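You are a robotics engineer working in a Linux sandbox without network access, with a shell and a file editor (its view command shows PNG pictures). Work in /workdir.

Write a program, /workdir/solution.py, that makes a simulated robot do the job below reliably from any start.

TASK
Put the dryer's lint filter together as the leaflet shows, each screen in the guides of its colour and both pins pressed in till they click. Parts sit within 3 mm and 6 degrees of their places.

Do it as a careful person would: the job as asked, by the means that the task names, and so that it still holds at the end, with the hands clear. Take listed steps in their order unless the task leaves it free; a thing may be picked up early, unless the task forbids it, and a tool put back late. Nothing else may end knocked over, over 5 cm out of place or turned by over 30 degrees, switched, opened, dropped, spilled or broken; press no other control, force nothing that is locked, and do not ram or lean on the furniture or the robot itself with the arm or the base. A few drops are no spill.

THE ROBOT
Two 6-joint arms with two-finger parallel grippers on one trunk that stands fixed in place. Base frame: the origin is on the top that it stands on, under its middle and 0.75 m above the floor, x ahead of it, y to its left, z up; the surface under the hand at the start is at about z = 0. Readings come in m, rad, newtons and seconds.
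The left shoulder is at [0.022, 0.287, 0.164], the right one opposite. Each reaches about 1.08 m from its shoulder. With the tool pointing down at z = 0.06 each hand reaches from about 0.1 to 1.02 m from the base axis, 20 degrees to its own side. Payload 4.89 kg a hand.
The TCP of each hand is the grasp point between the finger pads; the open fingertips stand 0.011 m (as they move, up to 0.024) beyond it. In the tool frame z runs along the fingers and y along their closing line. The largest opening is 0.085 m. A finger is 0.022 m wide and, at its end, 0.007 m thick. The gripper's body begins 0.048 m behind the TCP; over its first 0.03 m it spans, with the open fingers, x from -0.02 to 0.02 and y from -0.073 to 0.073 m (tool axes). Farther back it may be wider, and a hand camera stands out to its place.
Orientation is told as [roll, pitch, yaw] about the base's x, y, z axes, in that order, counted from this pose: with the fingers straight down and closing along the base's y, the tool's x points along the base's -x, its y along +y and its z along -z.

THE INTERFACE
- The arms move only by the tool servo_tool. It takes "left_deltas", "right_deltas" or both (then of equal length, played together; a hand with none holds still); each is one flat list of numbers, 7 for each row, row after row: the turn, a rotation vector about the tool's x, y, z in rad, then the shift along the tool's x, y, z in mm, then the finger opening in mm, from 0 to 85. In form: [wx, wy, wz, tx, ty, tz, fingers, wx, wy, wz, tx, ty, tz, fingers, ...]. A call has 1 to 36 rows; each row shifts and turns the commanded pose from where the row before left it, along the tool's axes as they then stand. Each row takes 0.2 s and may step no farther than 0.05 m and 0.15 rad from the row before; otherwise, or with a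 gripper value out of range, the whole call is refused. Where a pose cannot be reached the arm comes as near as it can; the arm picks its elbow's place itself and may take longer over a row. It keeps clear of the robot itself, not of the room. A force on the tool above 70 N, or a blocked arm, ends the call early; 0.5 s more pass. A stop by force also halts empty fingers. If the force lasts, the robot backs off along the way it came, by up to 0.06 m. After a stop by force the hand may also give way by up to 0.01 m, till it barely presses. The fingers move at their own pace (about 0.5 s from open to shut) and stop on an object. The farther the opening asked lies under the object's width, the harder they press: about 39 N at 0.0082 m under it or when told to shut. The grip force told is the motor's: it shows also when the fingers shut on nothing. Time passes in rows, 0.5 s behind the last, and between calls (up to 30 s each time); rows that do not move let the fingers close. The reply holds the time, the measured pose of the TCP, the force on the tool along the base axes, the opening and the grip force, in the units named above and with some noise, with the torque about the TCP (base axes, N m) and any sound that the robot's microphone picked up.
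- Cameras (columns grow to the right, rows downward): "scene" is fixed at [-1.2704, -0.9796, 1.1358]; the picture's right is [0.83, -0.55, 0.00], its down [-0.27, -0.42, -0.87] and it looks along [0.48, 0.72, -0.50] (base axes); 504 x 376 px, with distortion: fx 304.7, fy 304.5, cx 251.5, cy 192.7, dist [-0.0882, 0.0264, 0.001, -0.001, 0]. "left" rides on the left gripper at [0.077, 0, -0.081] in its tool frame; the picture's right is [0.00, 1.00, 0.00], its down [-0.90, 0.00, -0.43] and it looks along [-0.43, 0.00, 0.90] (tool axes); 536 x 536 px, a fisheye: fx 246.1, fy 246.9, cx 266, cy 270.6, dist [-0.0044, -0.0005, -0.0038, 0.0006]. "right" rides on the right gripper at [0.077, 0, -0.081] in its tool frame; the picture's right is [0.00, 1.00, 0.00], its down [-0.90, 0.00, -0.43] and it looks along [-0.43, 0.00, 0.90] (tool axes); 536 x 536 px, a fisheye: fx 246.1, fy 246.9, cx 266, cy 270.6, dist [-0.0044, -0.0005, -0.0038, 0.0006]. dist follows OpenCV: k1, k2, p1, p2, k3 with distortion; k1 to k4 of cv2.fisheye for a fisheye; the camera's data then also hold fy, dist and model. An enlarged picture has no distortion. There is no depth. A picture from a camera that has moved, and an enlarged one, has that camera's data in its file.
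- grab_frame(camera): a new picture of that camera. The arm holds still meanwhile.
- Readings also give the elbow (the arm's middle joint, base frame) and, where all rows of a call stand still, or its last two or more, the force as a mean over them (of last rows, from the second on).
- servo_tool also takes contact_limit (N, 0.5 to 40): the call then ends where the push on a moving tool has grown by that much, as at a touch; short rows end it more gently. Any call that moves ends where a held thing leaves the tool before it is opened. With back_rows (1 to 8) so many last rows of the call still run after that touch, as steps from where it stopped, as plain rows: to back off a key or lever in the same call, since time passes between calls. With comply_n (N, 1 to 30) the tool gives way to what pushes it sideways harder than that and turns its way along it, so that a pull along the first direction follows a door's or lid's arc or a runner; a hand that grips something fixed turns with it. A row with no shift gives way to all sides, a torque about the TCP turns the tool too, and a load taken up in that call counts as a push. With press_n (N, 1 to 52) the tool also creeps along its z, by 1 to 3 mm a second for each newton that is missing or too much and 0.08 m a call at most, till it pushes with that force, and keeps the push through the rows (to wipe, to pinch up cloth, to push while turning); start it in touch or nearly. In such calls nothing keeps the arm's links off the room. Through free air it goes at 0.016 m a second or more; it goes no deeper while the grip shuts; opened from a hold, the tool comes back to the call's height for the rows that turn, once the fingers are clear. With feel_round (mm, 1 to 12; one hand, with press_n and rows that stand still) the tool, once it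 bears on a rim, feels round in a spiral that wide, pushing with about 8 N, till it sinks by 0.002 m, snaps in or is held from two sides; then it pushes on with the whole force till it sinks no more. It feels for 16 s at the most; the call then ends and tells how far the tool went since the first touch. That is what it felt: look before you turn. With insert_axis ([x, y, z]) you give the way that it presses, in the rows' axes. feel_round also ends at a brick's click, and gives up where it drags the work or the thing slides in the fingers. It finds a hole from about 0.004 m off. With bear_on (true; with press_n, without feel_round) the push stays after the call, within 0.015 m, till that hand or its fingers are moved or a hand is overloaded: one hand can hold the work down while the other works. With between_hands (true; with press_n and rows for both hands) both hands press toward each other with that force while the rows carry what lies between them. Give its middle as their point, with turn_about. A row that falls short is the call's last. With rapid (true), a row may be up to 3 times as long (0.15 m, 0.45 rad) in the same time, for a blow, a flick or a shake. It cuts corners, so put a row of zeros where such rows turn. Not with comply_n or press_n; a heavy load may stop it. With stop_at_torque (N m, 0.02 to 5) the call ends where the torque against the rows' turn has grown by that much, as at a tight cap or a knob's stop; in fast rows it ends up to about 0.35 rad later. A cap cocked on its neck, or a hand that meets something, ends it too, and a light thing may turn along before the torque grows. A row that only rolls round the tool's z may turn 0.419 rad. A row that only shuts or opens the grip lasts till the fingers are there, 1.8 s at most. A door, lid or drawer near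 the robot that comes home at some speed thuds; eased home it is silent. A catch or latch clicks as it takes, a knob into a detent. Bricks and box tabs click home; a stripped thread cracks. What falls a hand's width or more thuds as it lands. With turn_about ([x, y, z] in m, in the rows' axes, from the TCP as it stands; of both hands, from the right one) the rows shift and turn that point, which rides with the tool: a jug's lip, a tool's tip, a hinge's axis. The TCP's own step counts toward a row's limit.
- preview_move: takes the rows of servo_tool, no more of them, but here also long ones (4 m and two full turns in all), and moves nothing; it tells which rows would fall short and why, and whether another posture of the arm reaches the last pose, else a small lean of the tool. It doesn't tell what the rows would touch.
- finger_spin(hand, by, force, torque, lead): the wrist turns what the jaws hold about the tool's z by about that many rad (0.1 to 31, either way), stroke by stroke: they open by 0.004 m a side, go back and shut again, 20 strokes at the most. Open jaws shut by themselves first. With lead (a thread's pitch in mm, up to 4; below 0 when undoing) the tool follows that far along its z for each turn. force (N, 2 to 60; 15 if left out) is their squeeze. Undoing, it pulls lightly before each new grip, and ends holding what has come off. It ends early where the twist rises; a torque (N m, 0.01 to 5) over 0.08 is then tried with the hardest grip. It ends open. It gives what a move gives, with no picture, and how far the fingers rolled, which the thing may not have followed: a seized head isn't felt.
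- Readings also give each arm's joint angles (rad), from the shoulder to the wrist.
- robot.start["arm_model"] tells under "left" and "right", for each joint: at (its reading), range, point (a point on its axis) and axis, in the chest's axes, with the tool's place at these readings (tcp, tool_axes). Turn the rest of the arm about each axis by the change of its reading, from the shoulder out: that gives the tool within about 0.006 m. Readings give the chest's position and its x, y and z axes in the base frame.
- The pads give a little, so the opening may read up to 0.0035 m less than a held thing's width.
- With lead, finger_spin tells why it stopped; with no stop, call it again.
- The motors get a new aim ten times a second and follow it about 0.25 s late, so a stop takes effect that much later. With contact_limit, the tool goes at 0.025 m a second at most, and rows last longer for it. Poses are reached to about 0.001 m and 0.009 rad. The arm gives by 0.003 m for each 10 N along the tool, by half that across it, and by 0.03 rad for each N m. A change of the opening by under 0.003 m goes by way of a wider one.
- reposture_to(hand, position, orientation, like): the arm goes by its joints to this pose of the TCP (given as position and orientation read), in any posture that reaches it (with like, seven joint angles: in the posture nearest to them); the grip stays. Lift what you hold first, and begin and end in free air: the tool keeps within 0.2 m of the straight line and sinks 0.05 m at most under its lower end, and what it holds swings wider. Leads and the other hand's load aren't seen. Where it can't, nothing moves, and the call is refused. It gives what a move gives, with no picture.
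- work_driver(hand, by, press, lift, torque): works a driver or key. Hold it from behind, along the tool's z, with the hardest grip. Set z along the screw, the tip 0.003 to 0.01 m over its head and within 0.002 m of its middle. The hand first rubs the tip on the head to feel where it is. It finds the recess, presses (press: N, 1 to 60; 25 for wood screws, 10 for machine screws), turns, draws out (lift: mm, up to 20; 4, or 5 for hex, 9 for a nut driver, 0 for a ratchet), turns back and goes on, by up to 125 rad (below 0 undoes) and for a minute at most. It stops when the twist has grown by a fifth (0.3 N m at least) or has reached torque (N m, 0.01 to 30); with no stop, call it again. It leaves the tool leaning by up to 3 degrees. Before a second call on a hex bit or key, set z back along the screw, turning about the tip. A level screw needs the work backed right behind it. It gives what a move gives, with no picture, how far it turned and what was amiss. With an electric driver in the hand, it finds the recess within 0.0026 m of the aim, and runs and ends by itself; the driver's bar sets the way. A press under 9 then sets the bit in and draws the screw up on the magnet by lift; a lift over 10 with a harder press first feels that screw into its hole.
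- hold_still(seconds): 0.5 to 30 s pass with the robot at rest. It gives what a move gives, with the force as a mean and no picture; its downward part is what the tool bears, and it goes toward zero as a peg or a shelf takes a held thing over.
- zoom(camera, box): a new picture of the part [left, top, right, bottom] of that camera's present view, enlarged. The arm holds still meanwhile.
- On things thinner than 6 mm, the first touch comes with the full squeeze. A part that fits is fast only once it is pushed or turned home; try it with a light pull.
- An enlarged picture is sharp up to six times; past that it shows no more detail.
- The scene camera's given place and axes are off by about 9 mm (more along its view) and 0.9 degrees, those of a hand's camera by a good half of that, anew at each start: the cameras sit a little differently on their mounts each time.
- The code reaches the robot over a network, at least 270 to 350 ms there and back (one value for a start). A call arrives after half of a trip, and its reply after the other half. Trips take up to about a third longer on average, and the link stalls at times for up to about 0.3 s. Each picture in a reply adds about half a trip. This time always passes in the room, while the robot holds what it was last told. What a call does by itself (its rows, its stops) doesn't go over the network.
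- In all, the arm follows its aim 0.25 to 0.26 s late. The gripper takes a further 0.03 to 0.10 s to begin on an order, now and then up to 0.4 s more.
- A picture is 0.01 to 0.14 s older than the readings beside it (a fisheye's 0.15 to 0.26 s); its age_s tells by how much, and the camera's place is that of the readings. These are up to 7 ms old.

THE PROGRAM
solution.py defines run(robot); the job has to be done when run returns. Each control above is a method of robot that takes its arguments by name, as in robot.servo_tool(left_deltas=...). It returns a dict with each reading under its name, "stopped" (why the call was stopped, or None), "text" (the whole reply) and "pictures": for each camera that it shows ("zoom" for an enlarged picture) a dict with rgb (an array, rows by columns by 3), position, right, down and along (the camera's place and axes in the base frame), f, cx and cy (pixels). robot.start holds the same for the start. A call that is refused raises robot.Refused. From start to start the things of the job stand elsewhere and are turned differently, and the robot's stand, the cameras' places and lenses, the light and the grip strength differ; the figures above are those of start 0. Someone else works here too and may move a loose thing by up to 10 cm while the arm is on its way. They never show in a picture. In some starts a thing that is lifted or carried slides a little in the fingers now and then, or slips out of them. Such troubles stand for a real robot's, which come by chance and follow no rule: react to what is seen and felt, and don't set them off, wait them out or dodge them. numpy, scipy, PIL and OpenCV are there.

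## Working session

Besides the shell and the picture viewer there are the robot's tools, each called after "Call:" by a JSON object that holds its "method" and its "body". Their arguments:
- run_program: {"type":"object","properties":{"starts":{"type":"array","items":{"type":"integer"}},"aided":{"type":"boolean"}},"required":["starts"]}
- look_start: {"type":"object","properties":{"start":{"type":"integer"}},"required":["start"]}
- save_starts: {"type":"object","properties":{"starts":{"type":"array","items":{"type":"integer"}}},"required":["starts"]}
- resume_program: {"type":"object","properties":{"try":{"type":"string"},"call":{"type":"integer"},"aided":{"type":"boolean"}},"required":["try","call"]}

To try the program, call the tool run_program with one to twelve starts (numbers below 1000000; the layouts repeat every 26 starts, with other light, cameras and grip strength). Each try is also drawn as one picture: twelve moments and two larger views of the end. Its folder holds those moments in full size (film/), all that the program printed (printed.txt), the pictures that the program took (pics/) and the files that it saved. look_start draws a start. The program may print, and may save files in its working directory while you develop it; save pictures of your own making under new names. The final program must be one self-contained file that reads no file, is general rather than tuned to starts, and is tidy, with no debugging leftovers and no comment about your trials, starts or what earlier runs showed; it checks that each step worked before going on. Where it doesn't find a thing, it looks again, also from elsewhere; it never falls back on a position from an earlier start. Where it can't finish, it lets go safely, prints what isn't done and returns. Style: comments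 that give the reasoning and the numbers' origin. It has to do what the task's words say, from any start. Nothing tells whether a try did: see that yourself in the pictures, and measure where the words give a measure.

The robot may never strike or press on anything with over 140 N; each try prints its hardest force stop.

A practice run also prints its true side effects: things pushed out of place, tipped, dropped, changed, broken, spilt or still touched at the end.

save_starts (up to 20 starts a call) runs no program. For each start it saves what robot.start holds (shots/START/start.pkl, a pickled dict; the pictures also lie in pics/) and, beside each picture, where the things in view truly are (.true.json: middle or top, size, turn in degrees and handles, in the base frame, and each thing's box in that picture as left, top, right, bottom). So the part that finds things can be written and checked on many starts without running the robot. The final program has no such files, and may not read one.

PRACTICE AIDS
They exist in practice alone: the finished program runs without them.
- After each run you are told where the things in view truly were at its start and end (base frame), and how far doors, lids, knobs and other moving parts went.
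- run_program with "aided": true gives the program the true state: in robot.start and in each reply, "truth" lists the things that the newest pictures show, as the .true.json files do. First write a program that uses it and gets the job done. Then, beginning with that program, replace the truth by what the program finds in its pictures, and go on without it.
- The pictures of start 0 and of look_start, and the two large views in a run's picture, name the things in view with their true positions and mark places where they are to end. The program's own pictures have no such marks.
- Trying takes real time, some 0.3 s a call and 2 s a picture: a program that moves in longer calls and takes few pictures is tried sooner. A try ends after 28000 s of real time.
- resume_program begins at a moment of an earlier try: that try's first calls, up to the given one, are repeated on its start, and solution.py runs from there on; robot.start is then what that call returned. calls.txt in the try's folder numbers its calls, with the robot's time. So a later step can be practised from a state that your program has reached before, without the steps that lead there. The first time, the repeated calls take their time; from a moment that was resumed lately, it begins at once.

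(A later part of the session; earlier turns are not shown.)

View /workdir/v/a.png

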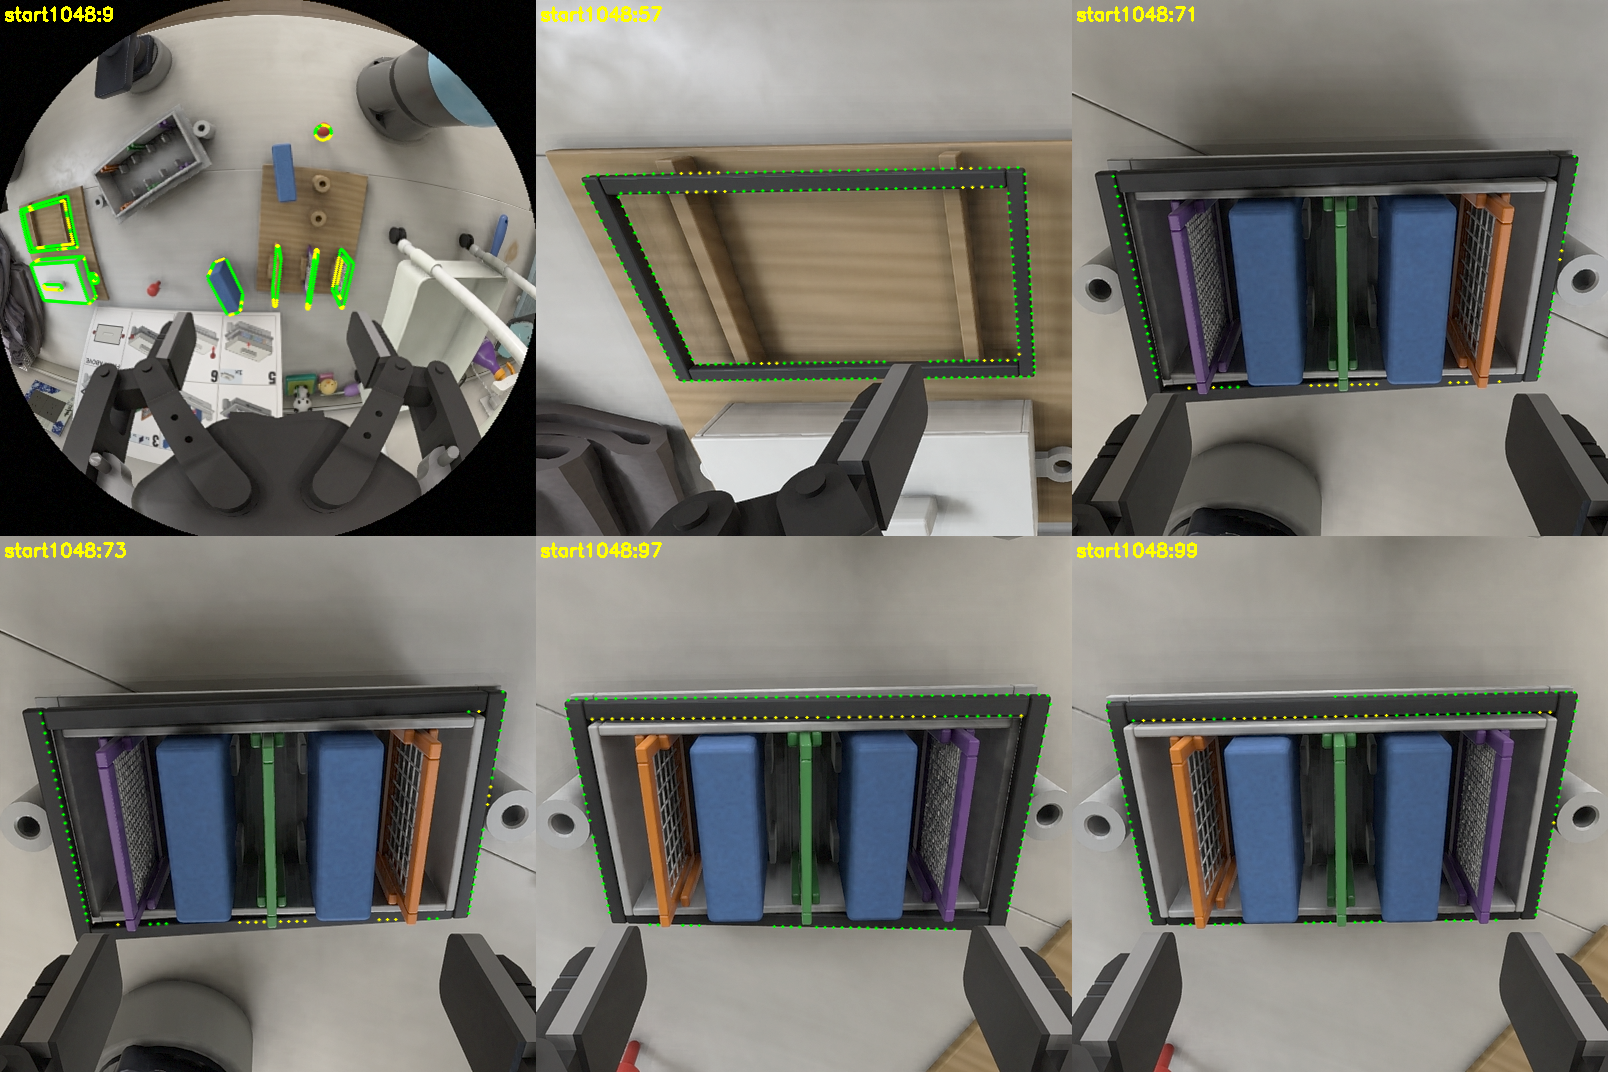

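```bash
cd /workdir; ls; wc -l src/*.py; cat src/f_job.py
```

```text
audit.py
build.sh
dr.py
ed.py
lay.py
lay.txt
lg.sh
lib.py
m006.pkl
m18.npy
mall.pkl
mall2.pkl
map_foam.txt
map_pin.txt
map_screen.txt
mont.py
moved.py
pics
runs
shots
show.py
sim.py
sim.txt
sol_014.py
sol_019.py
sol_023.py
solution.py
src
src_013
src_014
src_018
src_019
src_023
src_030
src_031
src_032
src_033
src_old
start0
t1.py
t10.py
t11.py
t12.py
t13.py
t14.py
t15.py
t16.py
t17.py
t18.py
t19.py
t2.py
t20.py
t21.py
t22.py
t23.py
t24.py
t25.py
t26.py
t27.py
t28.py
t29.py
t3.py
t30.py
t31.py
t32.py
t33.py
t34.py
t35.py
t36.py
t37.py
t38.py
t4.py
t40.py
t41.py
t42.py
t43.py
t44.py
t45.py
t46.py
t5.py
t6.py
t7.py
t8.py
t9.py
v
   198 src/a_geom.py
   223 src/b_parts.py
   410 src/c_view.py
   210 src/d_arm.py
   368 src/e_scene.py
   473 src/f_job.py
   100 src/z_debug.py
  1982 total
# ---------------------------------------------------------------- the job

# Setbacks in a row before a part is given up: enough to look thrice from each set of places and regrasp thrice.
MAX_SETBACKS = 12
# The cost of laying a part down for another grasp; an upright hand with room all round costs about 1.
REGRASP = 4.0


class Job:
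    """Fits the parts one after the other with one hand, and checks each."""

    def __init__(self, robot):
        self.arm = Arm(robot, "right")
        self.scene = Scene(robot, self.arm)
        # Poses at which taking didn't work, so that the next try is another.
        self.failed = []
        # Of the held part: its grasp, the hand's pose when it was taken, and how it sat in the hand then.
        self.grasp = self.origin = self.gripped = None

    # ---- choosing how to hold

    def hand_cost(self, tool, openings, part):
        """How awkward a pose of the hand is; infinite if it is out of reach or touches anything but part."""
        lean = np.arccos(np.clip(-tool[2, 2], -1, 1))
        solved = self.arm.solve(tool) if lean < np.radians(68) else None
        if solved is None:
            return np.inf
        joints, wrist = solved
        fingers = carry(tool, np.vstack([gripper(opening).edges[:, :3] for opening in openings]))
        bulk = np.vstack([carry(tool, BULK), (wrist[:, None] + JOINT).reshape(-1, 3)])
        tight = self.scene.clearance(fingers, part)
        roomy = min(self.scene.clearance(bulk, part), bulk[:, 2].min() - BOARD)
        if tight < 0.4 * MM or fingers[:, 2].min() < -0.5 * MM or roomy < 5 * MM:
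            return np.inf
        return (1.5 * lean + max(0, 1 - tight / 0.008) + 2 * max(0, 1 - roomy / 0.035)
                + self.scene.risk(np.vstack([bulk, fingers])) + 2 * max(0, abs(joints[6]) - 2.5))

    def cheapest(self, ways):
        """Of ways, each a cost, a choice and poses of the hand, the cheapest cost and choice within reach."""
        for cost, choice, tools in sorted(ways, key=lambda way: way[0]):
            if cost < np.inf and all(map(self.scene.route, tools)):
                return cost, choice
        return np.inf, None

    def placing(self, part, in_hand, opening):
        """The cost of seating a part held so, with the best spin and height over the seat at which to let go."""
        ways = []
        for spin in part.spins:
            drops = np.arange(0, part.fall + 1e-6, 2 * MM)
            tools = [self.scene.seat(part) @ spin @ part.over(drop) @ inv(in_hand) for drop in drops]
            if self.arm.solve(tools[0]) is not None and self.arm.solve(shifted(tools[0], EZ * 0.09)) is not None:
                crowding = self.arm.crowding(shifted(tools[0], EZ * 0.05), carry(in_hand, part.shape.edges[:, :3]))
                for drop, tool in zip(drops, tools):
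                    cost = self.hand_cost(tool, [opening], part)
                    if cost < np.inf:
                        ways.append((cost + crowding + drop / 0.01, (spin, drop), [tool]))
                        break
        return self.cheapest(ways)

    def picks(self, part, holds, frames):
        """The ways to take a part at any of frames, the cheapest first: cost, grasp and the hand's pose."""
        ways = []
        for grasp, frame in itertools.product(holds, frames):
            tool = frame @ grasp.tool
            cost = grasp.cost + self.hand_cost(tool, [grasp.wide, grasp.width], part)
            if cost < np.inf:
                # A failure counts against all that puts the fingers there, and once more against that very pose.
                tried = sum(1 + (askew(tool, old) < 0.5) for old in self.failed
                            if apart(tool, old) < 0.02 and abs(tool[:3, 1] @ old[:3, 1]) > 0.9)
                ways.append((cost + 2 * tried + 0.15 * askew(self.arm.tool, tool), grasp, tool))
        return sorted(ways, key=lambda way: way[0])

    def rests(self, part):
        """Poses in which the part could be set down for another grasp, each with a cost for the risk of a fall."""
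        if part.shape is SEAL:
            return [(part.home @ twin, 0) for twin in part.twins if (part.home @ twin)[2, 2] > 0]
        # Any part can lie. A block stands well, a pin well on its head and barely on its tip, a screen not at all.
        sides = [(pose(EZ * part.shape.extent[0], turn(EY * -np.pi / 2)), 0)]
        if part.shape in (FOAM, PIN):
            sides.append((pose(EZ * part.shape.extent[2]), 10 if part.shape is PIN else 4))
        if part.shape is PIN:
            sides.append((pose(EZ * PIN.corners[:, 2].max(), DOWN), 1))
        return [(pose(spot, turn(EZ * yaw)) @ side, doubt) for spot in self.scene.spots()
                for side, doubt in sides for yaw in np.radians(range(0, 360, 30))]

    def stages(self, part, seating):
        """The rests that are free, each with the cost of going on from there to the seat and the hand's next pose."""
        holds = [grasp for grasp in part.grasps if grasp.square]
        rests = [(laid, doubt, self.picks(part, holds, [laid])) for laid, doubt in self.rests(part)
                 if self.scene.clearance(carry(laid, part.shape.edges[:, :3]) + EZ * 8 * MM, part) > 5 * MM]
        onward = {grasp: seating(grasp) for _, _, picks in rests for _, grasp, _ in picks}
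        # A grasp that can't seat the part may still bring it to a better rest; each round looks one rest further.
        for _ in range(3):
            stages = []
            for laid, doubt, picks in filter(lambda rest: rest[2], rests):
                cost, grasp, tool = min(picks, key=lambda pick: pick[0] + onward[pick[1]])
                more = doubt + cost + onward[grasp]
                stages.append((laid, more, tool))
                for cost, grasp, _ in picks:
                    onward[grasp] = min(onward[grasp], REGRASP + cost - grasp.cost + more)
        return stages

    def plan(self, part, frame):
        """The best way to deal with a part at frame, or None.

        Gives the grasp, the hand's pose for it and, if the part has to be laid down for another
        grasp before it can be seated, its pose there.
        """
        stages = functools.cache(lambda: list(self.stages(part, seating)))

        @functools.cache
        def seating(grasp):
            return self.placing(part, inv(grasp.tool), grasp.loose)[0] if grasp.square else np.inf

        @functools.cache
        def staging(grasp):
            return self.cheapest([(REGRASP + more + self.hand_cost(laid @ grasp.tool, [grasp.loose], part), laid,
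                                   [laid @ grasp.tool, again])
                                  for laid, more, again in stages() if grasp.square or laid[2, 0] > 0.9])

        least, best, picks = np.inf, None, self.picks(part, part.grasps, [frame @ twin for twin in part.twins])
        for cost, grasp, tool in picks:
            if cost < least and cost + seating(grasp) < least and self.scene.route(tool):
                least, best = cost + seating(grasp), (grasp, tool, None)
        # Going on from a rest costs no less than getting there, which spares most of the search.
        for cost, grasp, tool in picks:
            if cost + 2 * REGRASP < least and cost + staging(grasp)[0] < least and self.scene.route(tool):
                least, best = cost + staging(grasp)[0], (grasp, tool, staging(grasp)[1])
        dbg("plan", least, best and (best[0].width, *best[1:]))  # DBG
        return best

    # ---- taking

    def measure(self, part, hover):
        """Fit the part's pose to two close views, taken 75 mm apart for depth.

        Even the nearer one keeps 20 mm short of hover, as the open hand is the widest.
        """
        scene = self.scene
        inward = unit(np.array([LANE, scene.middle(), hover[2, 3]]) - hover[:3, 3])
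        short = [shifted(hover, 0.095 * turn(EZ * angle) @ inward + 0.02 * EZ) for angle in (0, 1, -1, 2, -2)]
        views = []
        for goals in (short + [shifted(hover, 0.075 * EZ)], [shifted(hover, 0.02 * inward), hover]):
            scene.travel(*goals)
            views.append(scene.close_up(carry(part.frame, part.shape.corners), 0.02))
        guesses = [part.frame]
        if part.shape.colour in COLOURS:
            guesses += settle(views, part.shape, carry(part.frame, 0.3 * part.shape.corners), scene.things(part))
        frame, merit = best_fit(views, part.shape, guesses, scene.things(part))
        # The last view alone must agree too, or the part was moved between the two.
        fresh = frame is not None and refine(views[1:], part.shape, frame, LOOSE, [0.8], scene.things(part))[1]
        dbg("inspect", part.name, frame, merit, fresh)  # DBG
        if min(merit, fresh) < 0.45 or scene.mistaken(part, frame):
            part.frame = None
            raise Trouble(f"the {part.name} isn't where it was")
        part.frame = rested(part.shape, frame)

    def inspect(self, part):
        """Hover over the part and measure it. Gives the plan for it."""
        # From afar a small part's slant is unsure: if no grasp fits, hover as over one that stands upright.
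        standing = pose([*part.frame[:2, 3], part.shape.extent[2] + BOARD])
        way = self.plan(part, part.frame) or self.plan(part, standing)
        for _ in range(3):
            if way is None:
                break
            hover = self.scene.lift(way[1])
            # The way counts as failed till the hand has got there and has seen the part.
            self.failed.append(way[1])
            self.measure(part, hover)
            self.failed.pop()
            way = self.plan(part, part.frame)
            if way and apart(hover, self.scene.lift(way[1])) < 0.02 and askew(hover, way[1]) < 0.3:
                break
        if way is None:
            part.frame = None
            raise Trouble(f"no way to take the {part.name}")
        return way

    def take(self, part, grasp, tool):
        arm, scene = self.arm, self.scene
        # The fingers come down in the plane of their pads, which isn't plumb if the part leans.
        # Under the housing's flange they only get along their own length.
        up = unit(EZ - tool[:3, 1] * tool[2, 1])
        fingers = carry(tool, gripper(grasp.wide).edges[:, :3])
        if scene.way_out(fingers).any():
            up = -tool[:3, 2]
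        above = shifted(tool, up * 0.03)
        arm.asked = grasp.wide
        scene.travel(scene.lift(above))
        # On a thin part that lies flat every millimetre counts, so the fingers go on till they touch.
        deepest = shifted(tool, up * -0.005) if grasp.spare < 2 * MM else tool
        if arm.feel([above, shifted(tool, up * 0.01)], 0.005) or arm.feel([deepest], 0.0015):
            # Closing makes the fingers longer, so they first come off what they have touched.
            arm.shift(up * (tip_reach(grasp.width) - tip_reach(grasp.wide)))
        if gap(tool, arm.tool)[:3] @ up > grasp.spare + MM:
            self.failed.append(tool)
            raise Trouble(f"something is in the way at the {part.name}")
        # Slowly up to the part, which may stand on a narrow foot, then with the full squeeze.
        arm.grip(max(0, grasp.width - 9 * MM), 3 * MM)
        dbg("gripped", arm.opening, gap(tool, arm.measured()) * 1e3)  # DBG
        if not self.holds(grasp):
            self.failed.append(tool)
            arm.grip(max(grasp.wide, min(arm.opening + 0.01, MAX_OPENING)))
            raise Trouble(f"the fingers missed the {part.name}")
        scene.held, scene.in_hand = part, inv(arm.tool) @ tool @ inv(grasp.tool)
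        self.grasp, self.origin, self.gripped = grasp, arm.tool, scene.in_hand
        out = scene.way_out(np.vstack([fingers, carry(part.frame, part.shape.edges[:, :3])]))
        arm.move([shifted(arm.tool, out + EZ * high) for high in (0.004, 0.03)], 0.008, rest=0)

    def holds(self, grasp):
        """The pads give by up to 3.5 mm; on nothing they close to within a millimetre of what is asked."""
        return max(grasp.width - 4.5 * MM, self.arm.asked + 0.8 * MM) < self.arm.opening < grasp.width + 3 * MM

    # ---- seating

    def check_hold(self):
        """See how the part sits in the fingers now; its weight may have drawn it down between the pads."""
        scene, part = self.scene, self.scene.held
        if not self.holds(self.grasp):
            raise Trouble(f"the {part.name} slipped out of the fingers")
        view = scene.close_up(carry(self.arm.tool @ scene.in_hand, part.shape.corners))
        level = unit(np.cross(view.tool[:3, 1], EZ))
        pads = pose(carry(view.tool, EZ * 0.015), np.c_[level, np.cross(EZ, level), EZ])
        # A part that was stood up on the way may have slid in what is now a level direction.
        turned = self.origin[2, :3] @ view.tool[2, :3] < 0.9
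        slack = (0.005 if turned else 0.0007, 0.001, 0.005, 0.05 if part.shape is SEAL else 0.01,
                 0.1 if turned else 0.01, 0.01)
        slides = [np.zeros(3), -EZ] + ([level, -level] if turned else [])
        fits = [refine([view], part.shape, shifted(view.tool @ self.gripped, slide * 6 * MM), slack,
                       (4, 3, 2, 1.2, 0.8, 0.6), scene.things(), pads) for slide in slides]
        frame, _ = max(fits, key=lambda fit: fit[1] + 0.05 * (fit is fits[0]))
        dbg("hold", gap(self.gripped, inv(view.tool) @ frame) * 1e3, [fit[1] for fit in fits], self.arm.opening, dbg_held(frame, part))  # DBG
        scene.in_hand = inv(view.tool) @ frame
        # Unless it has slid, each fit starts from the grip again, so that their errors don't add up.
        if apart(scene.in_hand, self.gripped) > 2.5 * MM:
            self.gripped = scene.in_hand

    def goal(self, spin, height):
        """The hand's pose with the held part at height over its seat."""
        part = self.scene.held
        return self.scene.seat(part) @ spin @ part.over(height) @ inv(self.scene.in_hand)

    def sees_housing(self):
        return self.scene.follow_housing(self.scene.close_up(carry(self.scene.housing, HOUSING.corners), 0.005))

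    def detour(self, tool):
        """A cost for stopping at a pose on the way with the held part."""
        points = carry(tool @ self.scene.in_hand, self.scene.held.shape.edges[:, :3])
        return apart(tool, self.origin) + self.scene.risk(points) + 10 * (self.scene.clearance(points) < 0.012)

    def bring(self, part):
        """Carry the part over its seat, following the housing if it was moved. Gives the spin and the drop."""
        scene = self.scene
        for _ in range(3):
            cost, choice = self.placing(part, scene.in_hand, self.grasp.loose)
            if cost == np.inf:
                break
            spin, drop = choice
            hover = scene.lift(self.goal(spin, part.depth))
            lookouts = [hover]
            if part.shape is COVER:
                # The cover hides what is under it, so the last look is from beside the housing.
                lookouts = [hover @ pose(step) for step in (0.12 * EY, -0.12 * EY, -0.09 * EX)]
                lookouts.sort(key=self.detour)
            scene.travel(*lookouts)
            self.check_hold()
            if self.sees_housing():
                if part.shape is COVER:
                    scene.travel(scene.lift(self.goal(spin, part.depth)))
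                return spin, drop
            scene.find_housing()
        raise Trouble(f"the {part.name} can't be brought to its place")

    def lower(self, part):
        """Feel the part down into its seat. Where it meets an edge, try beside it, and then look again."""
        arm = self.arm
        # The parts have 0.7 to 1 mm of play each way, so steps of 0.9 mm miss no opening.
        cross = [(1, 0), (-1, 0), (0, 1), (0, -1)]
        wider = [(1, 1), (-1, 1), (-1, -1), (1, -1), (2, 0), (-2, 0), (3.5, 0), (-3.5, 0)]
        for pattern in ([], cross, cross + wider):
            spin, drop = self.bring(part)
            if arm.feel([self.goal(spin, part.depth + 10 * MM)], 0.005):
                arm.shift(EZ * 6 * MM)
            self.check_hold()
            if part.shape is not COVER and not self.sees_housing():
                continue
            across, mouth = unit(arm.tool[:3, 1] * [1, 1, 0]), part.depth
            for beside in 0.9 * MM * np.array([(0, 0), *pattern]):
                aside = beside[0] * np.cross(EZ, across) + beside[1] * across
                heights = [*(mouth + np.array([6, 3.5, 1.5]) * MM), max(drop, part.depth - 4 * MM), drop]
                way = [shifted(self.goal(spin, height), aside) for height in heights]
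                # A stop comes 0.25 s late, so the mouth is passed at 6 mm a second: 1.5 mm or 5 N too far.
                if not arm.feel(way[:4], 0.0012, 1.5 * TOUCH):
                    arm.feel(way[4:], 0.0025, 1.5 * TOUCH)
                left = arm.tool[2, 3] - way[-1][2, 3] + drop
                dbg("lowered", left * 1e3, drop, beside * 1e3, gap(arm.tool, way[-1]) * 1e3)  # DBG
                if left < part.fall + MM:
                    return
                if not self.holds(self.grasp):
                    break
                mouth = max(part.depth, left)
        raise Trouble(f"the {part.name} doesn't go in")

    def let_go(self):
        part = self.scene.held
        part.frame = self.arm.tool @ self.scene.in_hand
        self.arm.grip(self.grasp.loose, 4 * MM)
        self.scene.held = None
        self.arm.move([shifted(self.arm.tool, EZ * 0.03)], 0.008, rest=0)
        self.rise()

    def set_down(self, tool):
        """Put the held part down with the hand at this pose; or right below, if the hand can't get there."""
        with contextlib.suppress(Trouble):
            self.scene.travel(self.scene.lift(tool))
        if self.holds(self.grasp):
            self.arm.feel([at_height(self.arm.tool, tool[2, 3])], 0.003)
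            self.let_go()

    def rise(self):
        """Straight up to the travelling height, and only there open wide."""
        self.arm.move([self.scene.lift(self.arm.tool)], 0.02, rest=0 if self.arm.asked < MAX_OPENING else 1)
        if self.arm.asked < MAX_OPENING:
            self.arm.grip(MAX_OPENING)

    def press(self, part, force):
        """Push on top of a part with the shut fingertips. True if it then is as high as a seated one."""
        arm, scene = self.arm, self.scene
        top = part.seat[2, 3] + part.shape.extent[2] + tip_reach(0)
        arm.asked = 0.0
        scene.travel(*map(scene.lift, scene.upright(part.seat[0, 3], z=top + part.depth)))
        if not arm.feel([at_height(arm.tool, top + 6 * MM)], 0.004):
            if not arm.feel([at_height(arm.tool, top - 4 * MM)], 0.0012):
                self.rise()
                return False
        arm.move([arm.tool], rest=10, press_n=force)
        high = arm.tool[2, 3] - top
        dbg("pressed", high * 1e3, arm.read("wrist_force"))  # DBG
        self.rise()
        return abs(high) < 2 * MM

    def nudge(self, seal):
        """A seal that hangs on the rim stands out on its low side: push it back from there, so that it drops."""
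        arm, scene = self.arm, self.scene
        local = inv(scene.housing) @ seal.frame
        sag = local[:2, 2] * np.sign(local[2, 2]) * SEAL.extent[:2]
        axis = int(np.abs(sag).argmax())
        out = np.eye(3)[axis] * np.sign(sag[axis])
        # The fingers' side, 11 mm from their middle, pushes just over the ledge and beside the pin's boss.
        end = out * (SEAL.extent[axis] + 10.5 * MM) + np.cross(EZ, out) * 0.03 + EZ * (0.0415 + tip_reach(0))
        run_up = out * (abs(local[axis, 3]) + 8 * MM)
        arm.asked = 0.0
        scene.travel(*map(scene.lift, scene.upright(*(end + run_up), across=axis == 1)))
        if not arm.feel([at_height(arm.tool, end[2])], 0.004):
            arm.feel([shifted(arm.tool, scene.housing[:3, :3] @ -run_up)], 0.002)
        self.rise()

    def seated(self, part):
        """Look whether the part sits in its place, well within the task's 3 mm and 6 degrees."""
        scene = self.scene
        along = part.seat[0, 3]
        # Seen from straight above, an upright plate would show little of its height.
        lookout = 0 if part.shape in (SEAL, COVER) else along - np.copysign(0.02, along)
        for _ in range(2):
            scene.travel(*map(scene.lift, scene.upright(lookout, z=0.15) + scene.upright(lookout, 0, 0.15, False)))
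            if part.shape is COVER or self.sees_housing():
                break
            scene.find_housing()
        seat = scene.seat(part)
        view = scene.close_up(carry(seat, part.shape.corners))
        guesses = [pose(EZ * z) for z in np.arange(0, part.depth + 0.003, 0.006)]
        if part.shape in (SEAL, COVER):
            # They may hang with any one side on the rim, which stands 12 and 6 mm over their seats.
            high = 0.006 if part.shape is SEAL else 0.003
            guesses += [pose(EZ * high, turn(side * high * axis))
                        for side in (-1, 1) for axis in (EX / 0.049, EY / 0.089)]
        slack = (0.002, 0.002, 0.003, 0.03, 0.03, 0.03)
        fits = [refine([view], part.shape, seat @ guess, slack, others=scene.things(part)) for guess in guesses]
        frame, agree = max(fits, key=lambda fit: fit[1] + 0.02 * (fit is fits[0]))
        error = part.error(frame, seat)
        dbg("seated", part.name, error * 1e3, agree, [fit[1] for fit in fits])  # DBG
        part.frame = frame if agree > 0.5 else None
        return agree > 0.5 and np.linalg.norm(error[:3]) < 2.3 * MM and np.linalg.norm(error[3:5]) < np.radians(3)

    def secure(self, part):
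        """Check a part that was let go at its place, and help it home if it needs that."""
        if part.shape is PIN:
            clicked = re.search("heard.*(snap|click)", self.arm.heard)
            home = (self.seated(part) and clicked) or self.press(part, 35)
        elif part.shape is SEAL:
            home = self.seated(part)
            for _ in range(3):
                if not home and part.frame is not None:
                    self.nudge(part)
                    home = self.seated(part)
        else:
            home = self.seated(part) or (part.shape is not COVER and self.press(part, 6))
        dbg_truth(self)  # DBG
        if not home:
            raise Trouble(f"the {part.name} doesn't sit in its place")
        part.frame, part.placed = self.scene.seat(part), True

    # ---- the whole

    def entered(self, part):
        """Whether a loose part stands in the mouth of its seat, as after a slip on the way in."""
        error = part.error(part.frame, self.scene.seat(part))
        play, lean = (0.012, 0.25) if part.shape is SEAL else (0.003, 0.1)
        return np.linalg.norm(error[:2]) < play and np.linalg.norm(error[3:5]) < lean and -error[2] < 0.7 * part.depth

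    def fit(self, part):
        arm, scene = self.arm, self.scene
        if scene.housing is None:
            scene.begin()
        if part.frame is None:
            scene.survey()
            if part.frame is None:
                raise Trouble(f"the {part.name} wasn't found")
            if self.entered(part):
                return self.secure(part)
        grasp, tool, laid = self.inspect(part)
        self.take(part, grasp, tool)
        if laid is not None:
            self.set_down(laid @ inv(scene.in_hand))
            raise Trouble(f"the {part.name} " + ("slipped out" if scene.held else "was laid down for a better grasp"))
        arm.heard = ""
        self.lower(part)
        if part.shape is PIN:
            # A thumb's push; it stays under what the pads hold by friction at their 39 N.
            arm.move([arm.tool], rest=8, press_n=22, insert_axis=[float(x) for x in -arm.tool[2, :3]])
            dbg("pushed", arm.measured() @ scene.in_hand, arm.read("wrist_force"))  # DBG
        self.let_go()
        return self.secure(part)

    def recover(self):
        """After trouble: put back what is still held, and bring the hand up."""
        scene = self.scene
        if scene.held and self.holds(self.grasp):
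            self.failed.append(self.origin)
            self.set_down(self.origin)
        if scene.held:
            start, end = self.origin @ scene.in_hand, self.arm.tool @ scene.in_hand
            scene.held.trail = [at_height(nudged(start, gap(start, end) * k / 4), 0.03) for k in (4, 3, 2, 1)]
            scene.held.frame, scene.held = None, None
        self.rise()

    def work(self):
        """Gives the parts that aren't in. A later part would shut an earlier one out, so none is skipped."""
        waiting, setbacks = list(self.scene.parts), 0
        while waiting and setbacks < MAX_SETBACKS:
            try:
                self.fit(waiting[0])
                waiting, setbacks = waiting[1:], 0
            except (Trouble, self.arm.robot.Refused) as trouble:
                print(f"{trouble}; looking again")
                setbacks += 1
                with contextlib.suppress(self.arm.robot.Refused):
                    self.recover()
                if setbacks % 3 == 0:
                    # The leaflet leaves the order within a step free, and one part may be in the other's way.
                    alike = sum(part.kind == waiting[0].kind for part in waiting)
                    waiting.insert(alike - 1, waiting.pop(0))
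        self.arm.move([at_height(self.arm.tool, max(self.arm.tool[2, 3], 0.22))])
        return waiting


def run(robot):
    dbg_start(robot)  # DBG
    job = Job(robot)
    if not Arm(robot, "left").park(job.arm):
        print("the left arm was stopped on its way aside")
    missing = [part.name for part in job.work()]
    print(f"not fitted: {', '.join(missing)}" if missing else "the filter is together")
```

```bash
cd /workdir; cat src/e_scene.py
```

```text
# ---------------------------------------------------------------- knowing where things are

# The lane for long moves and turns lies this far ahead and is twice this wide. A load sweeps 0.16 m
# round, and there clears the trunk as well as what stands behind and beside the parts.
LANE, LANE_SIDE = 0.25, 0.18
# The map of free room has 5 mm cells and spans 1.5 m each way from the trunk.
CELL, CELLS = 0.005, 600


def cells(points):
    return np.clip(np.rint(points[:, :2] / CELL) + CELLS // 2, 0, CELLS - 1).astype(np.int32)


class Scene:
    """What stands where, as the working hand's camera has seen it, and safe travel over it."""

    def __init__(self, robot, arm):
        self.robot, self.arm = robot, arm
        self.mount = np.eye(4)
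        self.parts = parts_list()
        self.housing = self.leaflet = None
        self.boards = {}
        self.surveys = 0
        # For each cell, how far it lies from room that is known to be free of furniture.
        self.unknown = np.full((CELLS, CELLS), CELL)
        self.held, self.in_hand = None, None

    # ---- the model

    def shell(self):
        """The housing as it shows from outside: with the seal and the cover once that is on."""
        return CLOSED if any(part.shape is COVER and part.placed for part in self.parts) else HOUSING

    def things(self, but=None):
        """(shape, pose) of all that is known to stand on the counter, but for one part or the shell."""
        shell = self.shell()
        known = [(part.shape, part.frame) for part in self.parts
                 if part.frame is not None and part not in (but, self.held)
                 and not (shell is CLOSED and part.placed and part.shape is not PIN)]
        return known + ([] if self.housing is None or but is shell else [(shell, self.housing)])

    def fixtures(self):
        """What else is in the way. The boards count 1.5 mm lower, since the fingers may feel down to them."""
        known = [(TRUNK, np.eye(4)), *((shape, at_height(frame, -1.5 * MM)) for shape, frame in self.boards.items())]
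        return known + ([] if self.leaflet is None else [(LEAFLET, self.leaflet)])

    def middle(self):
        """How far to the left the work lies, by the best mark that is known."""
        start = pose(self.robot.start[f"{self.arm.side}_position"])
        return next(frame[1, 3] for frame in (self.leaflet, self.housing, start) if frame is not None)

    def load(self, tool):
        return [(self.held.shape, tool @ self.in_hand)] if self.held else []

    def seat(self, part):
        return self.housing @ part.seat

    def move_housing(self, frame):
        for part in self.parts:
            if part.placed:
                part.frame = frame @ inv(self.housing) @ part.frame
        self.housing = frame

    def clearance(self, points, but=None):
        """The least distance from the points to anything known; 40 mm at most."""
        nearest = 0.04
        for shape, frame in self.things(but) + self.fixtures():
            local = (points - frame[:3, 3]) @ frame[:3, :3]
            near = np.all(np.abs(local) < shape.extent + nearest, axis=1)
            if near.any():
                nearest = min(nearest, shape.distance(local[near]).min())
        return nearest

    def way_out(self, points):
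        """The level step that brings the points out from under the flange, which juts out by 10 mm at 34 mm high."""
        local = carry(inv(self.housing), points)
        depth = HOUSING_BODY[:2] + 2 * MM - np.abs(local[:, :2])
        under = depth.min(1) * ((local[:, 2] < 0.034) & (depth.min(1) < 0.014))
        worst = under.argmax()
        axis = depth[worst].argmin()
        return self.housing[:3, axis] * np.sign(local[worst, axis]) * max(0, under[worst])

    def mark_free(self):
        """No furniture stands among the parts, the leaflet and the robot, whose shoulder sweeps 0.2 m round."""
        sweeps = [self.arm.base + 0.2 * turn(EZ * angle) @ EX for angle in np.radians(range(0, 360, 30))]
        marks = np.vstack([*sweeps, -0.3 * EX, *(frame[:3, 3] for _, frame in self.things()),
                           *(carry(frame, shape.corners) for shape, frame in self.fixtures())])
        outline = cv2.convexHull(cells(np.vstack([marks, marks * EY])))
        unknown = cv2.fillConvexPoly((self.unknown > 0).astype(np.uint8), outline, 0)
        self.unknown = ndimage.distance_transform_edt(unknown) * CELL

    def risk(self, points):
        """A cost for standing out of the free room. It rises steeply past 50 mm, the least that a hand needs."""
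        columns, rows = cells(points).T
        return (self.unknown[rows, columns].max() / 0.05) ** 3

    # ---- travel

    def lift(self, tool, margin=0.018):
        """The pose raised till hand and load pass over everything by margin; screens stand 70 mm high."""
        points = [carry(tool, gripper(0.0).corners), carry(tool, gripper(MAX_OPENING).corners), carry(tool, BULK)]
        points += [carry(frame, shape.corners) for shape, frame in self.load(tool)]
        top = max([0.07] + [carry(frame, shape.corners)[:, 2].max() for shape, frame in self.things()])
        return shifted(tool, EZ * max(0, top + margin - np.vstack(points)[:, 2].min()))

    def route(self, goal):
        """A safe way to the goal that the arm can follow, or None."""
        centre = self.in_hand[:3, 3] if self.held else np.zeros(3)
        lanes = [((near, self.middle() - LANE_SIDE), (far, self.middle() + LANE_SIDE))
                 for near, far in ((LANE - 0.07, LANE), (LANE, LANE), (LANE + 0.08, LANE + 0.08))]
        # A hand that leans back toward the trunk may have to pass further out, or over it.
        ways = [(self.lift, lane) for lane in lanes] + [(functools.partial(self.lift, margin=0.13), lanes[1])]
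        if apart(self.lift(self.arm.tool), self.lift(goal)) < 0.13 and askew(self.arm.tool, goal) < 0.6:
            ways.insert(0, (self.lift, (-np.inf, np.inf)))
        routes = filter(None, (self.arm.route(goal, lift, centre, lane) for lift, lane in ways))
        if self.held:
            load = carry(self.in_hand, self.held.shape.edges[:, :3])
            routes = sorted(routes, key=lambda route: round(max(self.arm.crowding(tool, load) for tool in route)))
        return next(filter(self.arm.reaches, routes), None)

    def travel(self, *goals):
        """Go to the first of the goals that can be reached."""
        route = next(filter(None, map(self.route, goals)), None)
        if route is None:
            raise Trouble("the hand can't get there")
        stopped = self.arm.move(route, rest=2)
        if stopped or apart(self.arm.tool, route[-1]) > 0.01:
            raise Trouble(f"the hand didn't arrive ({stopped})")

    def upright(self, x, y=0.0, z=0.0, across=True):
        """The two upright poses of the hand at a place of the housing, the safer and nearer one first.

        The camera stands out across the housing, or else along it.
        """
        tools = [self.housing @ pose([x, y, z], turn(EZ * (yaw + across * np.pi / 2)) @ DOWN) for yaw in (0, np.pi)]
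        return sorted(tools, key=lambda tool: askew(self.arm.tool, tool) + self.risk(carry(tool, BULK)))

    # ---- pictures

    def _view(self, picture):
        view = View(picture, self.mount, self.arm.opening)
        self.arm.tool = view.tool
        dbg_view(view)  # DBG
        return view

    def overview(self):
        return self._view(self.robot.grab_frame(camera=self.arm.side)["pictures"][self.arm.side])

    def close_up(self, points, margin=0.012):
        """An enlarged picture that holds the points, with margin (m) round them."""
        lens = View(self.robot.start["pictures"][self.arm.side], np.eye(4))
        local = carry(inv(self.arm.tool @ CAMERA @ self.mount), points)
        depth = np.maximum(local[:, 2:], 0.02)
        plane = np.clip(np.vstack([(local[:, :2] + side) / depth for side in (-margin, margin)]), -1.6, 1.6)
        middle, half = (plane.min(0) + plane.max(0)) / 2, np.ptp(plane, axis=0).max() / 2
        # The enlarged picture spans the box's corners, which the fisheye draws in more than its sides.
        low, high, far = middle - half, middle + half, np.abs(middle) + half
        sides = [[low[0], far[1], 1], [far[0], low[1], 1], [high[0], far[1], 1], [far[0], high[1], 1]]
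        pixels = lens.project(carry(lens.camera, np.array(sides)))[range(4), [0, 1, 0, 1]]
        first = np.clip(pixels[:2], 0, len(lens.rgb) - 41)
        box = [*first, *np.clip(pixels[2:], first + 40, len(lens.rgb) - 1)]
        return self._view(self.robot.zoom(camera=self.arm.side, box=[float(x) for x in box])["pictures"]["zoom"])

    # ---- finding

    def stations(self, round_number):
        """Places to look from, 0.3 m up in the middle of the reach."""
        pattern = [[(0.34, 0.0, 0.0), (0.36, -0.15, 0.0), (0.27, 0.19, 0.0)],
                   [(0.36, 0.17, 0.6), (0.22, 0.0, -0.6), (0.32, -0.17, -0.6)],
                   [(0.28, -0.2, 0.6), (0.4, 0.0, 0.0), (0.22, 0.2, -0.6)]][round_number % 3]
        return [pose([x, self.middle() + y, 0.3], turn(EZ * yaw) @ DOWN) for x, y, yaw in pattern]

    def look_round(self, round_number):
        for station in self.stations(round_number):
            with contextlib.suppress(Trouble):
                self.travel(station)
                yield self.overview()

    def headed(self, view, frame):
        """The housing's pose turned so that its orange guides are at -x; as before if they don't show."""
        tops = np.array([[x + side, y, 52] for x in (-60, 60) for side in (-4.6, 4.6) for y in (-37, 37)]) * MM
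        pixels = view.project(carry(frame, tops))[None]
        tint = (view.sample(view.layer("purple"), pixels) - view.sample(view.layer("orange"), pixels))[0]
        vote = tint @ np.sign(tops[:, 0]) + (0 if self.housing is None else 0.5 * frame[:3, 0] @ self.housing[:3, 0])
        if abs(vote) < 0.2:
            raise Trouble("the colours of the guides don't show")
        return frame if vote > 0 else frame @ pose(rotation=turn(EZ * np.pi))

    def find_housing(self):
        """Search for the housing from above. The first time it also serves to calibrate the camera."""
        shape = self.shell()
        for round_number in range(2):
            for view in self.look_round(round_number):
                others = self.load(view.tool)
                fits = [refine([view], shape, guess, LEVEL, (6, 4, 3, 2), others)
                        for guess in sweep(view, shape, 0, 0.075 if shape is CLOSED else 0.052, view.eye, 0.3)]
                frame = max(fits, key=lambda fit: fit[1])[0]
                view = self.close_up(carry(frame, shape.corners))
                frame, agree = track(view, shape, frame, NEARLY_LEVEL, others)
                dbg("find_housing", frame, agree)  # DBG
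                if agree > 0.65:
                    frame = self.headed(view, at_height(levelled(frame), 0))
                    if self.housing is not None:
                        return self.move_housing(frame)
                    if self.calibrate(frame):
                        return None
        raise Trouble("the housing wasn't found")

    def calibrate(self, frame):
        """Fit the camera's mount to the pads and to the housing, seen from near by with the hand turned.

        False if the housing was moved away meanwhile.
        """
        pads, housings = [], []
        for yaw in (-0.8, 0.8):
            self.travel(*(pose(frame[:3, 3] + [x, 0, 0.15], turn(EZ * yaw) @ DOWN) for x in (0.02, 0.08)))
            view = self.close_up(carry(frame, HOUSING.corners))
            frame, agree = track(view, HOUSING, frame, NEARLY_LEVEL, [])
            if agree < 0.65:
                return False
            frame = at_height(levelled(frame), 0)
            housings.append((view, frame))
            pads.append(self.pad_view())
        fit_mount(self.mount, pads, housings)
        self.housing = track(view, HOUSING, frame, LEVEL, [])[0]
        dbg("mount", self.mount, [track(view, HOUSING, frame, LEVEL, []) for view, frame in housings])  # DBG
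        return True

    def pad_view(self):
        return View(self.close_up(carry(self.arm.tool, PADS.edges[:, :3]), 0.011).picture, self.mount)

    def follow_housing(self, view):
        """Update the housing's pose from a close view. False if it isn't there any more."""
        shape = self.shell()
        found, agree = track(view, shape, self.housing, LEVEL, self.things(shape) + self.load(view.tool))
        dbg("follow", gap(self.housing, found)[[0, 1, 5]] * 1e3, agree)  # DBG
        if agree > 0.65:
            self.move_housing(found)
        return agree > 0.65

    def find_boards(self, views, loose):
        """Each board is looked for where it was, and under each part that it holds at first."""
        for shape, homes in HOMES.items():
            guesses = [at_height(levelled(part.frame), 0) @ pose(rotation=turn(EZ * yaw)) @ pose(np.array(home) * -MM)
                       for part in loose if part.frame is not None for home in homes.get(part.kind, ())
                       for yaw in (-np.pi / 2, np.pi / 2)]
            guesses = [pose(guess[:3, 3], turn(EZ * np.arctan2(guess[1, 0], guess[0, 0]))) for guess in guesses]
            fits = [refine(views, shape, guess, LEVEL, (6, 4, 3, 2), self.things())
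                    for guess in guesses + ([self.boards[shape]] if shape in self.boards else [])]
            frame, agree = max(fits, key=lambda fit: fit[1], default=(None, 0))
            dbg("board", frame, sorted(fit[1] for fit in fits)[:-4:-1])  # DBG
            if agree > 0.65:
                self.boards[shape] = frame

    def sightings(self, part, views):
        """Lists of fits of a part to views from afar; each further list takes longer to make."""
        shape, others = part.shape, self.things(part)
        centre, radius = self.housing[:3, 3], 0.5
        if shape.colour in COLOURS:
            yield [best_fit(some, shape, settle(some, shape, cloud, others), others)
                   for cloud, some in coloured_places(views, shape.colour, centre, radius)]
            return
        views, found = views[-3:], []

        def slanted(guesses):
            return [best_fit(views, shape, [tumble(views, shape, guess, self.housing)], others) for guess in guesses]

        yield slanted(part.trail)
        # Seal and cover lie level on their board, unless they were dropped or moved.
        z, top = (0.023, 0.003) if shape is SEAL else (BOARD, 0.029)
        for view in views:
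            found.append(sweep(view, shape, z, top, centre, radius))
            yield [best_fit(views, shape, [guess], others) for guess in found[-1]]
        for guess in distinct(itertools.chain(*zip(*found)), 0.03, 6):
            yield slanted([guess])

    def find(self, part, views):
        """The likeliest pose of a part, or None."""
        # Half of a coloured outline doesn't agree by chance. Without a hue to go by, any straight edges
        # may agree, so the dark seal needs a larger share, and the pale cover on the pale counter the largest.
        least = {SEAL: 0.58, COVER: 0.74}.get(part.shape, 0.45)
        for fits in self.sightings(part, views):
            fits = [(frame, merit) for frame, merit in fits if merit > least and not self.mistaken(part, frame)]
            if fits:
                dbg("survey", part.name, sorted(fits, key=lambda fit: -fit[1])[:3])  # DBG
                return rested(part.shape, max(fits, key=lambda fit: fit[1])[0])
        dbg("survey", part.name, [])  # DBG
        return None

    def mistaken(self, part, frame):
        """Whether a fit has only caught something that looks alike: a twin, another oblong, or a drawing."""
        core = carry(frame, 0.5 * part.shape.edges[:, :3])
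        for shape, other in self.things(part) + self.fixtures():
            if shape in (part.shape, LEAFLET) and shape.distance(carry(inv(other), core)).min() < -MM:
                return True
            if shape in (HOUSING, SEAL) and part.shape is COVER and apart(frame, other) < 0.06 and frame[2, 3] < 0.035:
                return True
        # It rests on the counter at the lowest, and on the cover, 75 mm up, at the highest.
        return not -0.012 < carry(frame, part.shape.corners)[:, 2].min() < 0.08

    def survey(self):
        """Look over the whole counter, from more and more places till all loose parts are found."""
        loose, views = [part for part in self.parts if not part.placed], []
        for part in loose:
            part.frame = None
        for _ in range(3):
            views += self.look_round(self.surveys)
            self.surveys += 1
            if len(views) < 2:
                continue
            if self.leaflet is None:
                self.leaflet = find_leaflet(views[-3:], self.housing[:3, 3])
            for part in loose:
                if part.frame is None:
                    part.frame = self.find(part, views)
            if all(part.frame is not None for part in loose):
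                break
        # Of two alike the one nearer to the housing goes first, as it may stand in the other's way.
        for first, second in zip(loose, loose[1:]):
            if first.shape is second.shape and second.frame is not None and (
                    first.frame is None or apart(second.frame, self.housing) < apart(first.frame, self.housing)):
                first.frame, second.frame = second.frame, first.frame
        if views:
            self.find_boards(views[-3:], loose)
        self.mark_free()
        for part in loose:
            part.home = part.frame if part.home is None else part.home

    def spots(self):
        """Flat places to lay a part on: the two roomiest beside the lane, and where parts stood at first."""
        def crowded(spot):
            patch = spot + 0.035 * np.array(list(itertools.product(range(-2, 3), range(-2, 3), [0])))
            # Within 0.25 m of the arm's foot the hand can hardly lean.
            by_foot = np.linalg.norm(spot - self.arm.base) < 0.25
            return by_foot + self.risk(patch) - sum(map(self.clearance, patch[:, None]))

        grid = [np.array([LANE + x, self.middle() + y, 0])
                for x in np.linspace(-0.12, 0.12, 7) for y in np.linspace(-0.3, 0.3, 13)]
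        homes = [np.r_[part.home[:2, 3], BOARD * (part.shape is COVER)] for part in self.parts
                 if part.shape in (FOAM, COVER, PIN) and part.home is not None]
        return sorted(grid, key=crowded)[:2] + homes

    def begin(self):
        # The hand may start behind the top of the leaflet, which stands 0.27 m high.
        self.arm.move([at_height(self.arm.tool, 0.36)], 0.02)
        self.travel(*self.stations(0))
        self.mount[:] = rough_mount(self.pad_view())
        self.find_housing()


def levelled(frame):
    """The frame with its most upright axis set plumb."""
    axis = np.abs(frame[2, :3]).argmax()
    up = frame[:3, axis] * np.sign(frame[2, axis])
    return nudged(frame, np.r_[0, 0, 0, unit(np.cross(up, EZ)) * np.arccos(min(1, up[2]))])


def rested(shape, frame):
    """A fitted pose, levelled if its tilt is mere noise. A pin on its 8 mm tip can't lean at all."""
    tilt = np.linalg.norm(gap(frame, levelled(frame))[3:])
    if tilt < np.radians(30 if shape is PIN and abs(frame[2, 2]) > 0.8 else 2.5):
        frame = levelled(frame)
    if shape is PIN and abs(frame[2, 2]) < 0.8:
        across = unit(np.cross(frame[:3, 2], EZ))
        frame = pose(frame[:3, 3], np.c_[np.cross(across, frame[:3, 2]), across, frame[:3, 2]])
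    return frame
```

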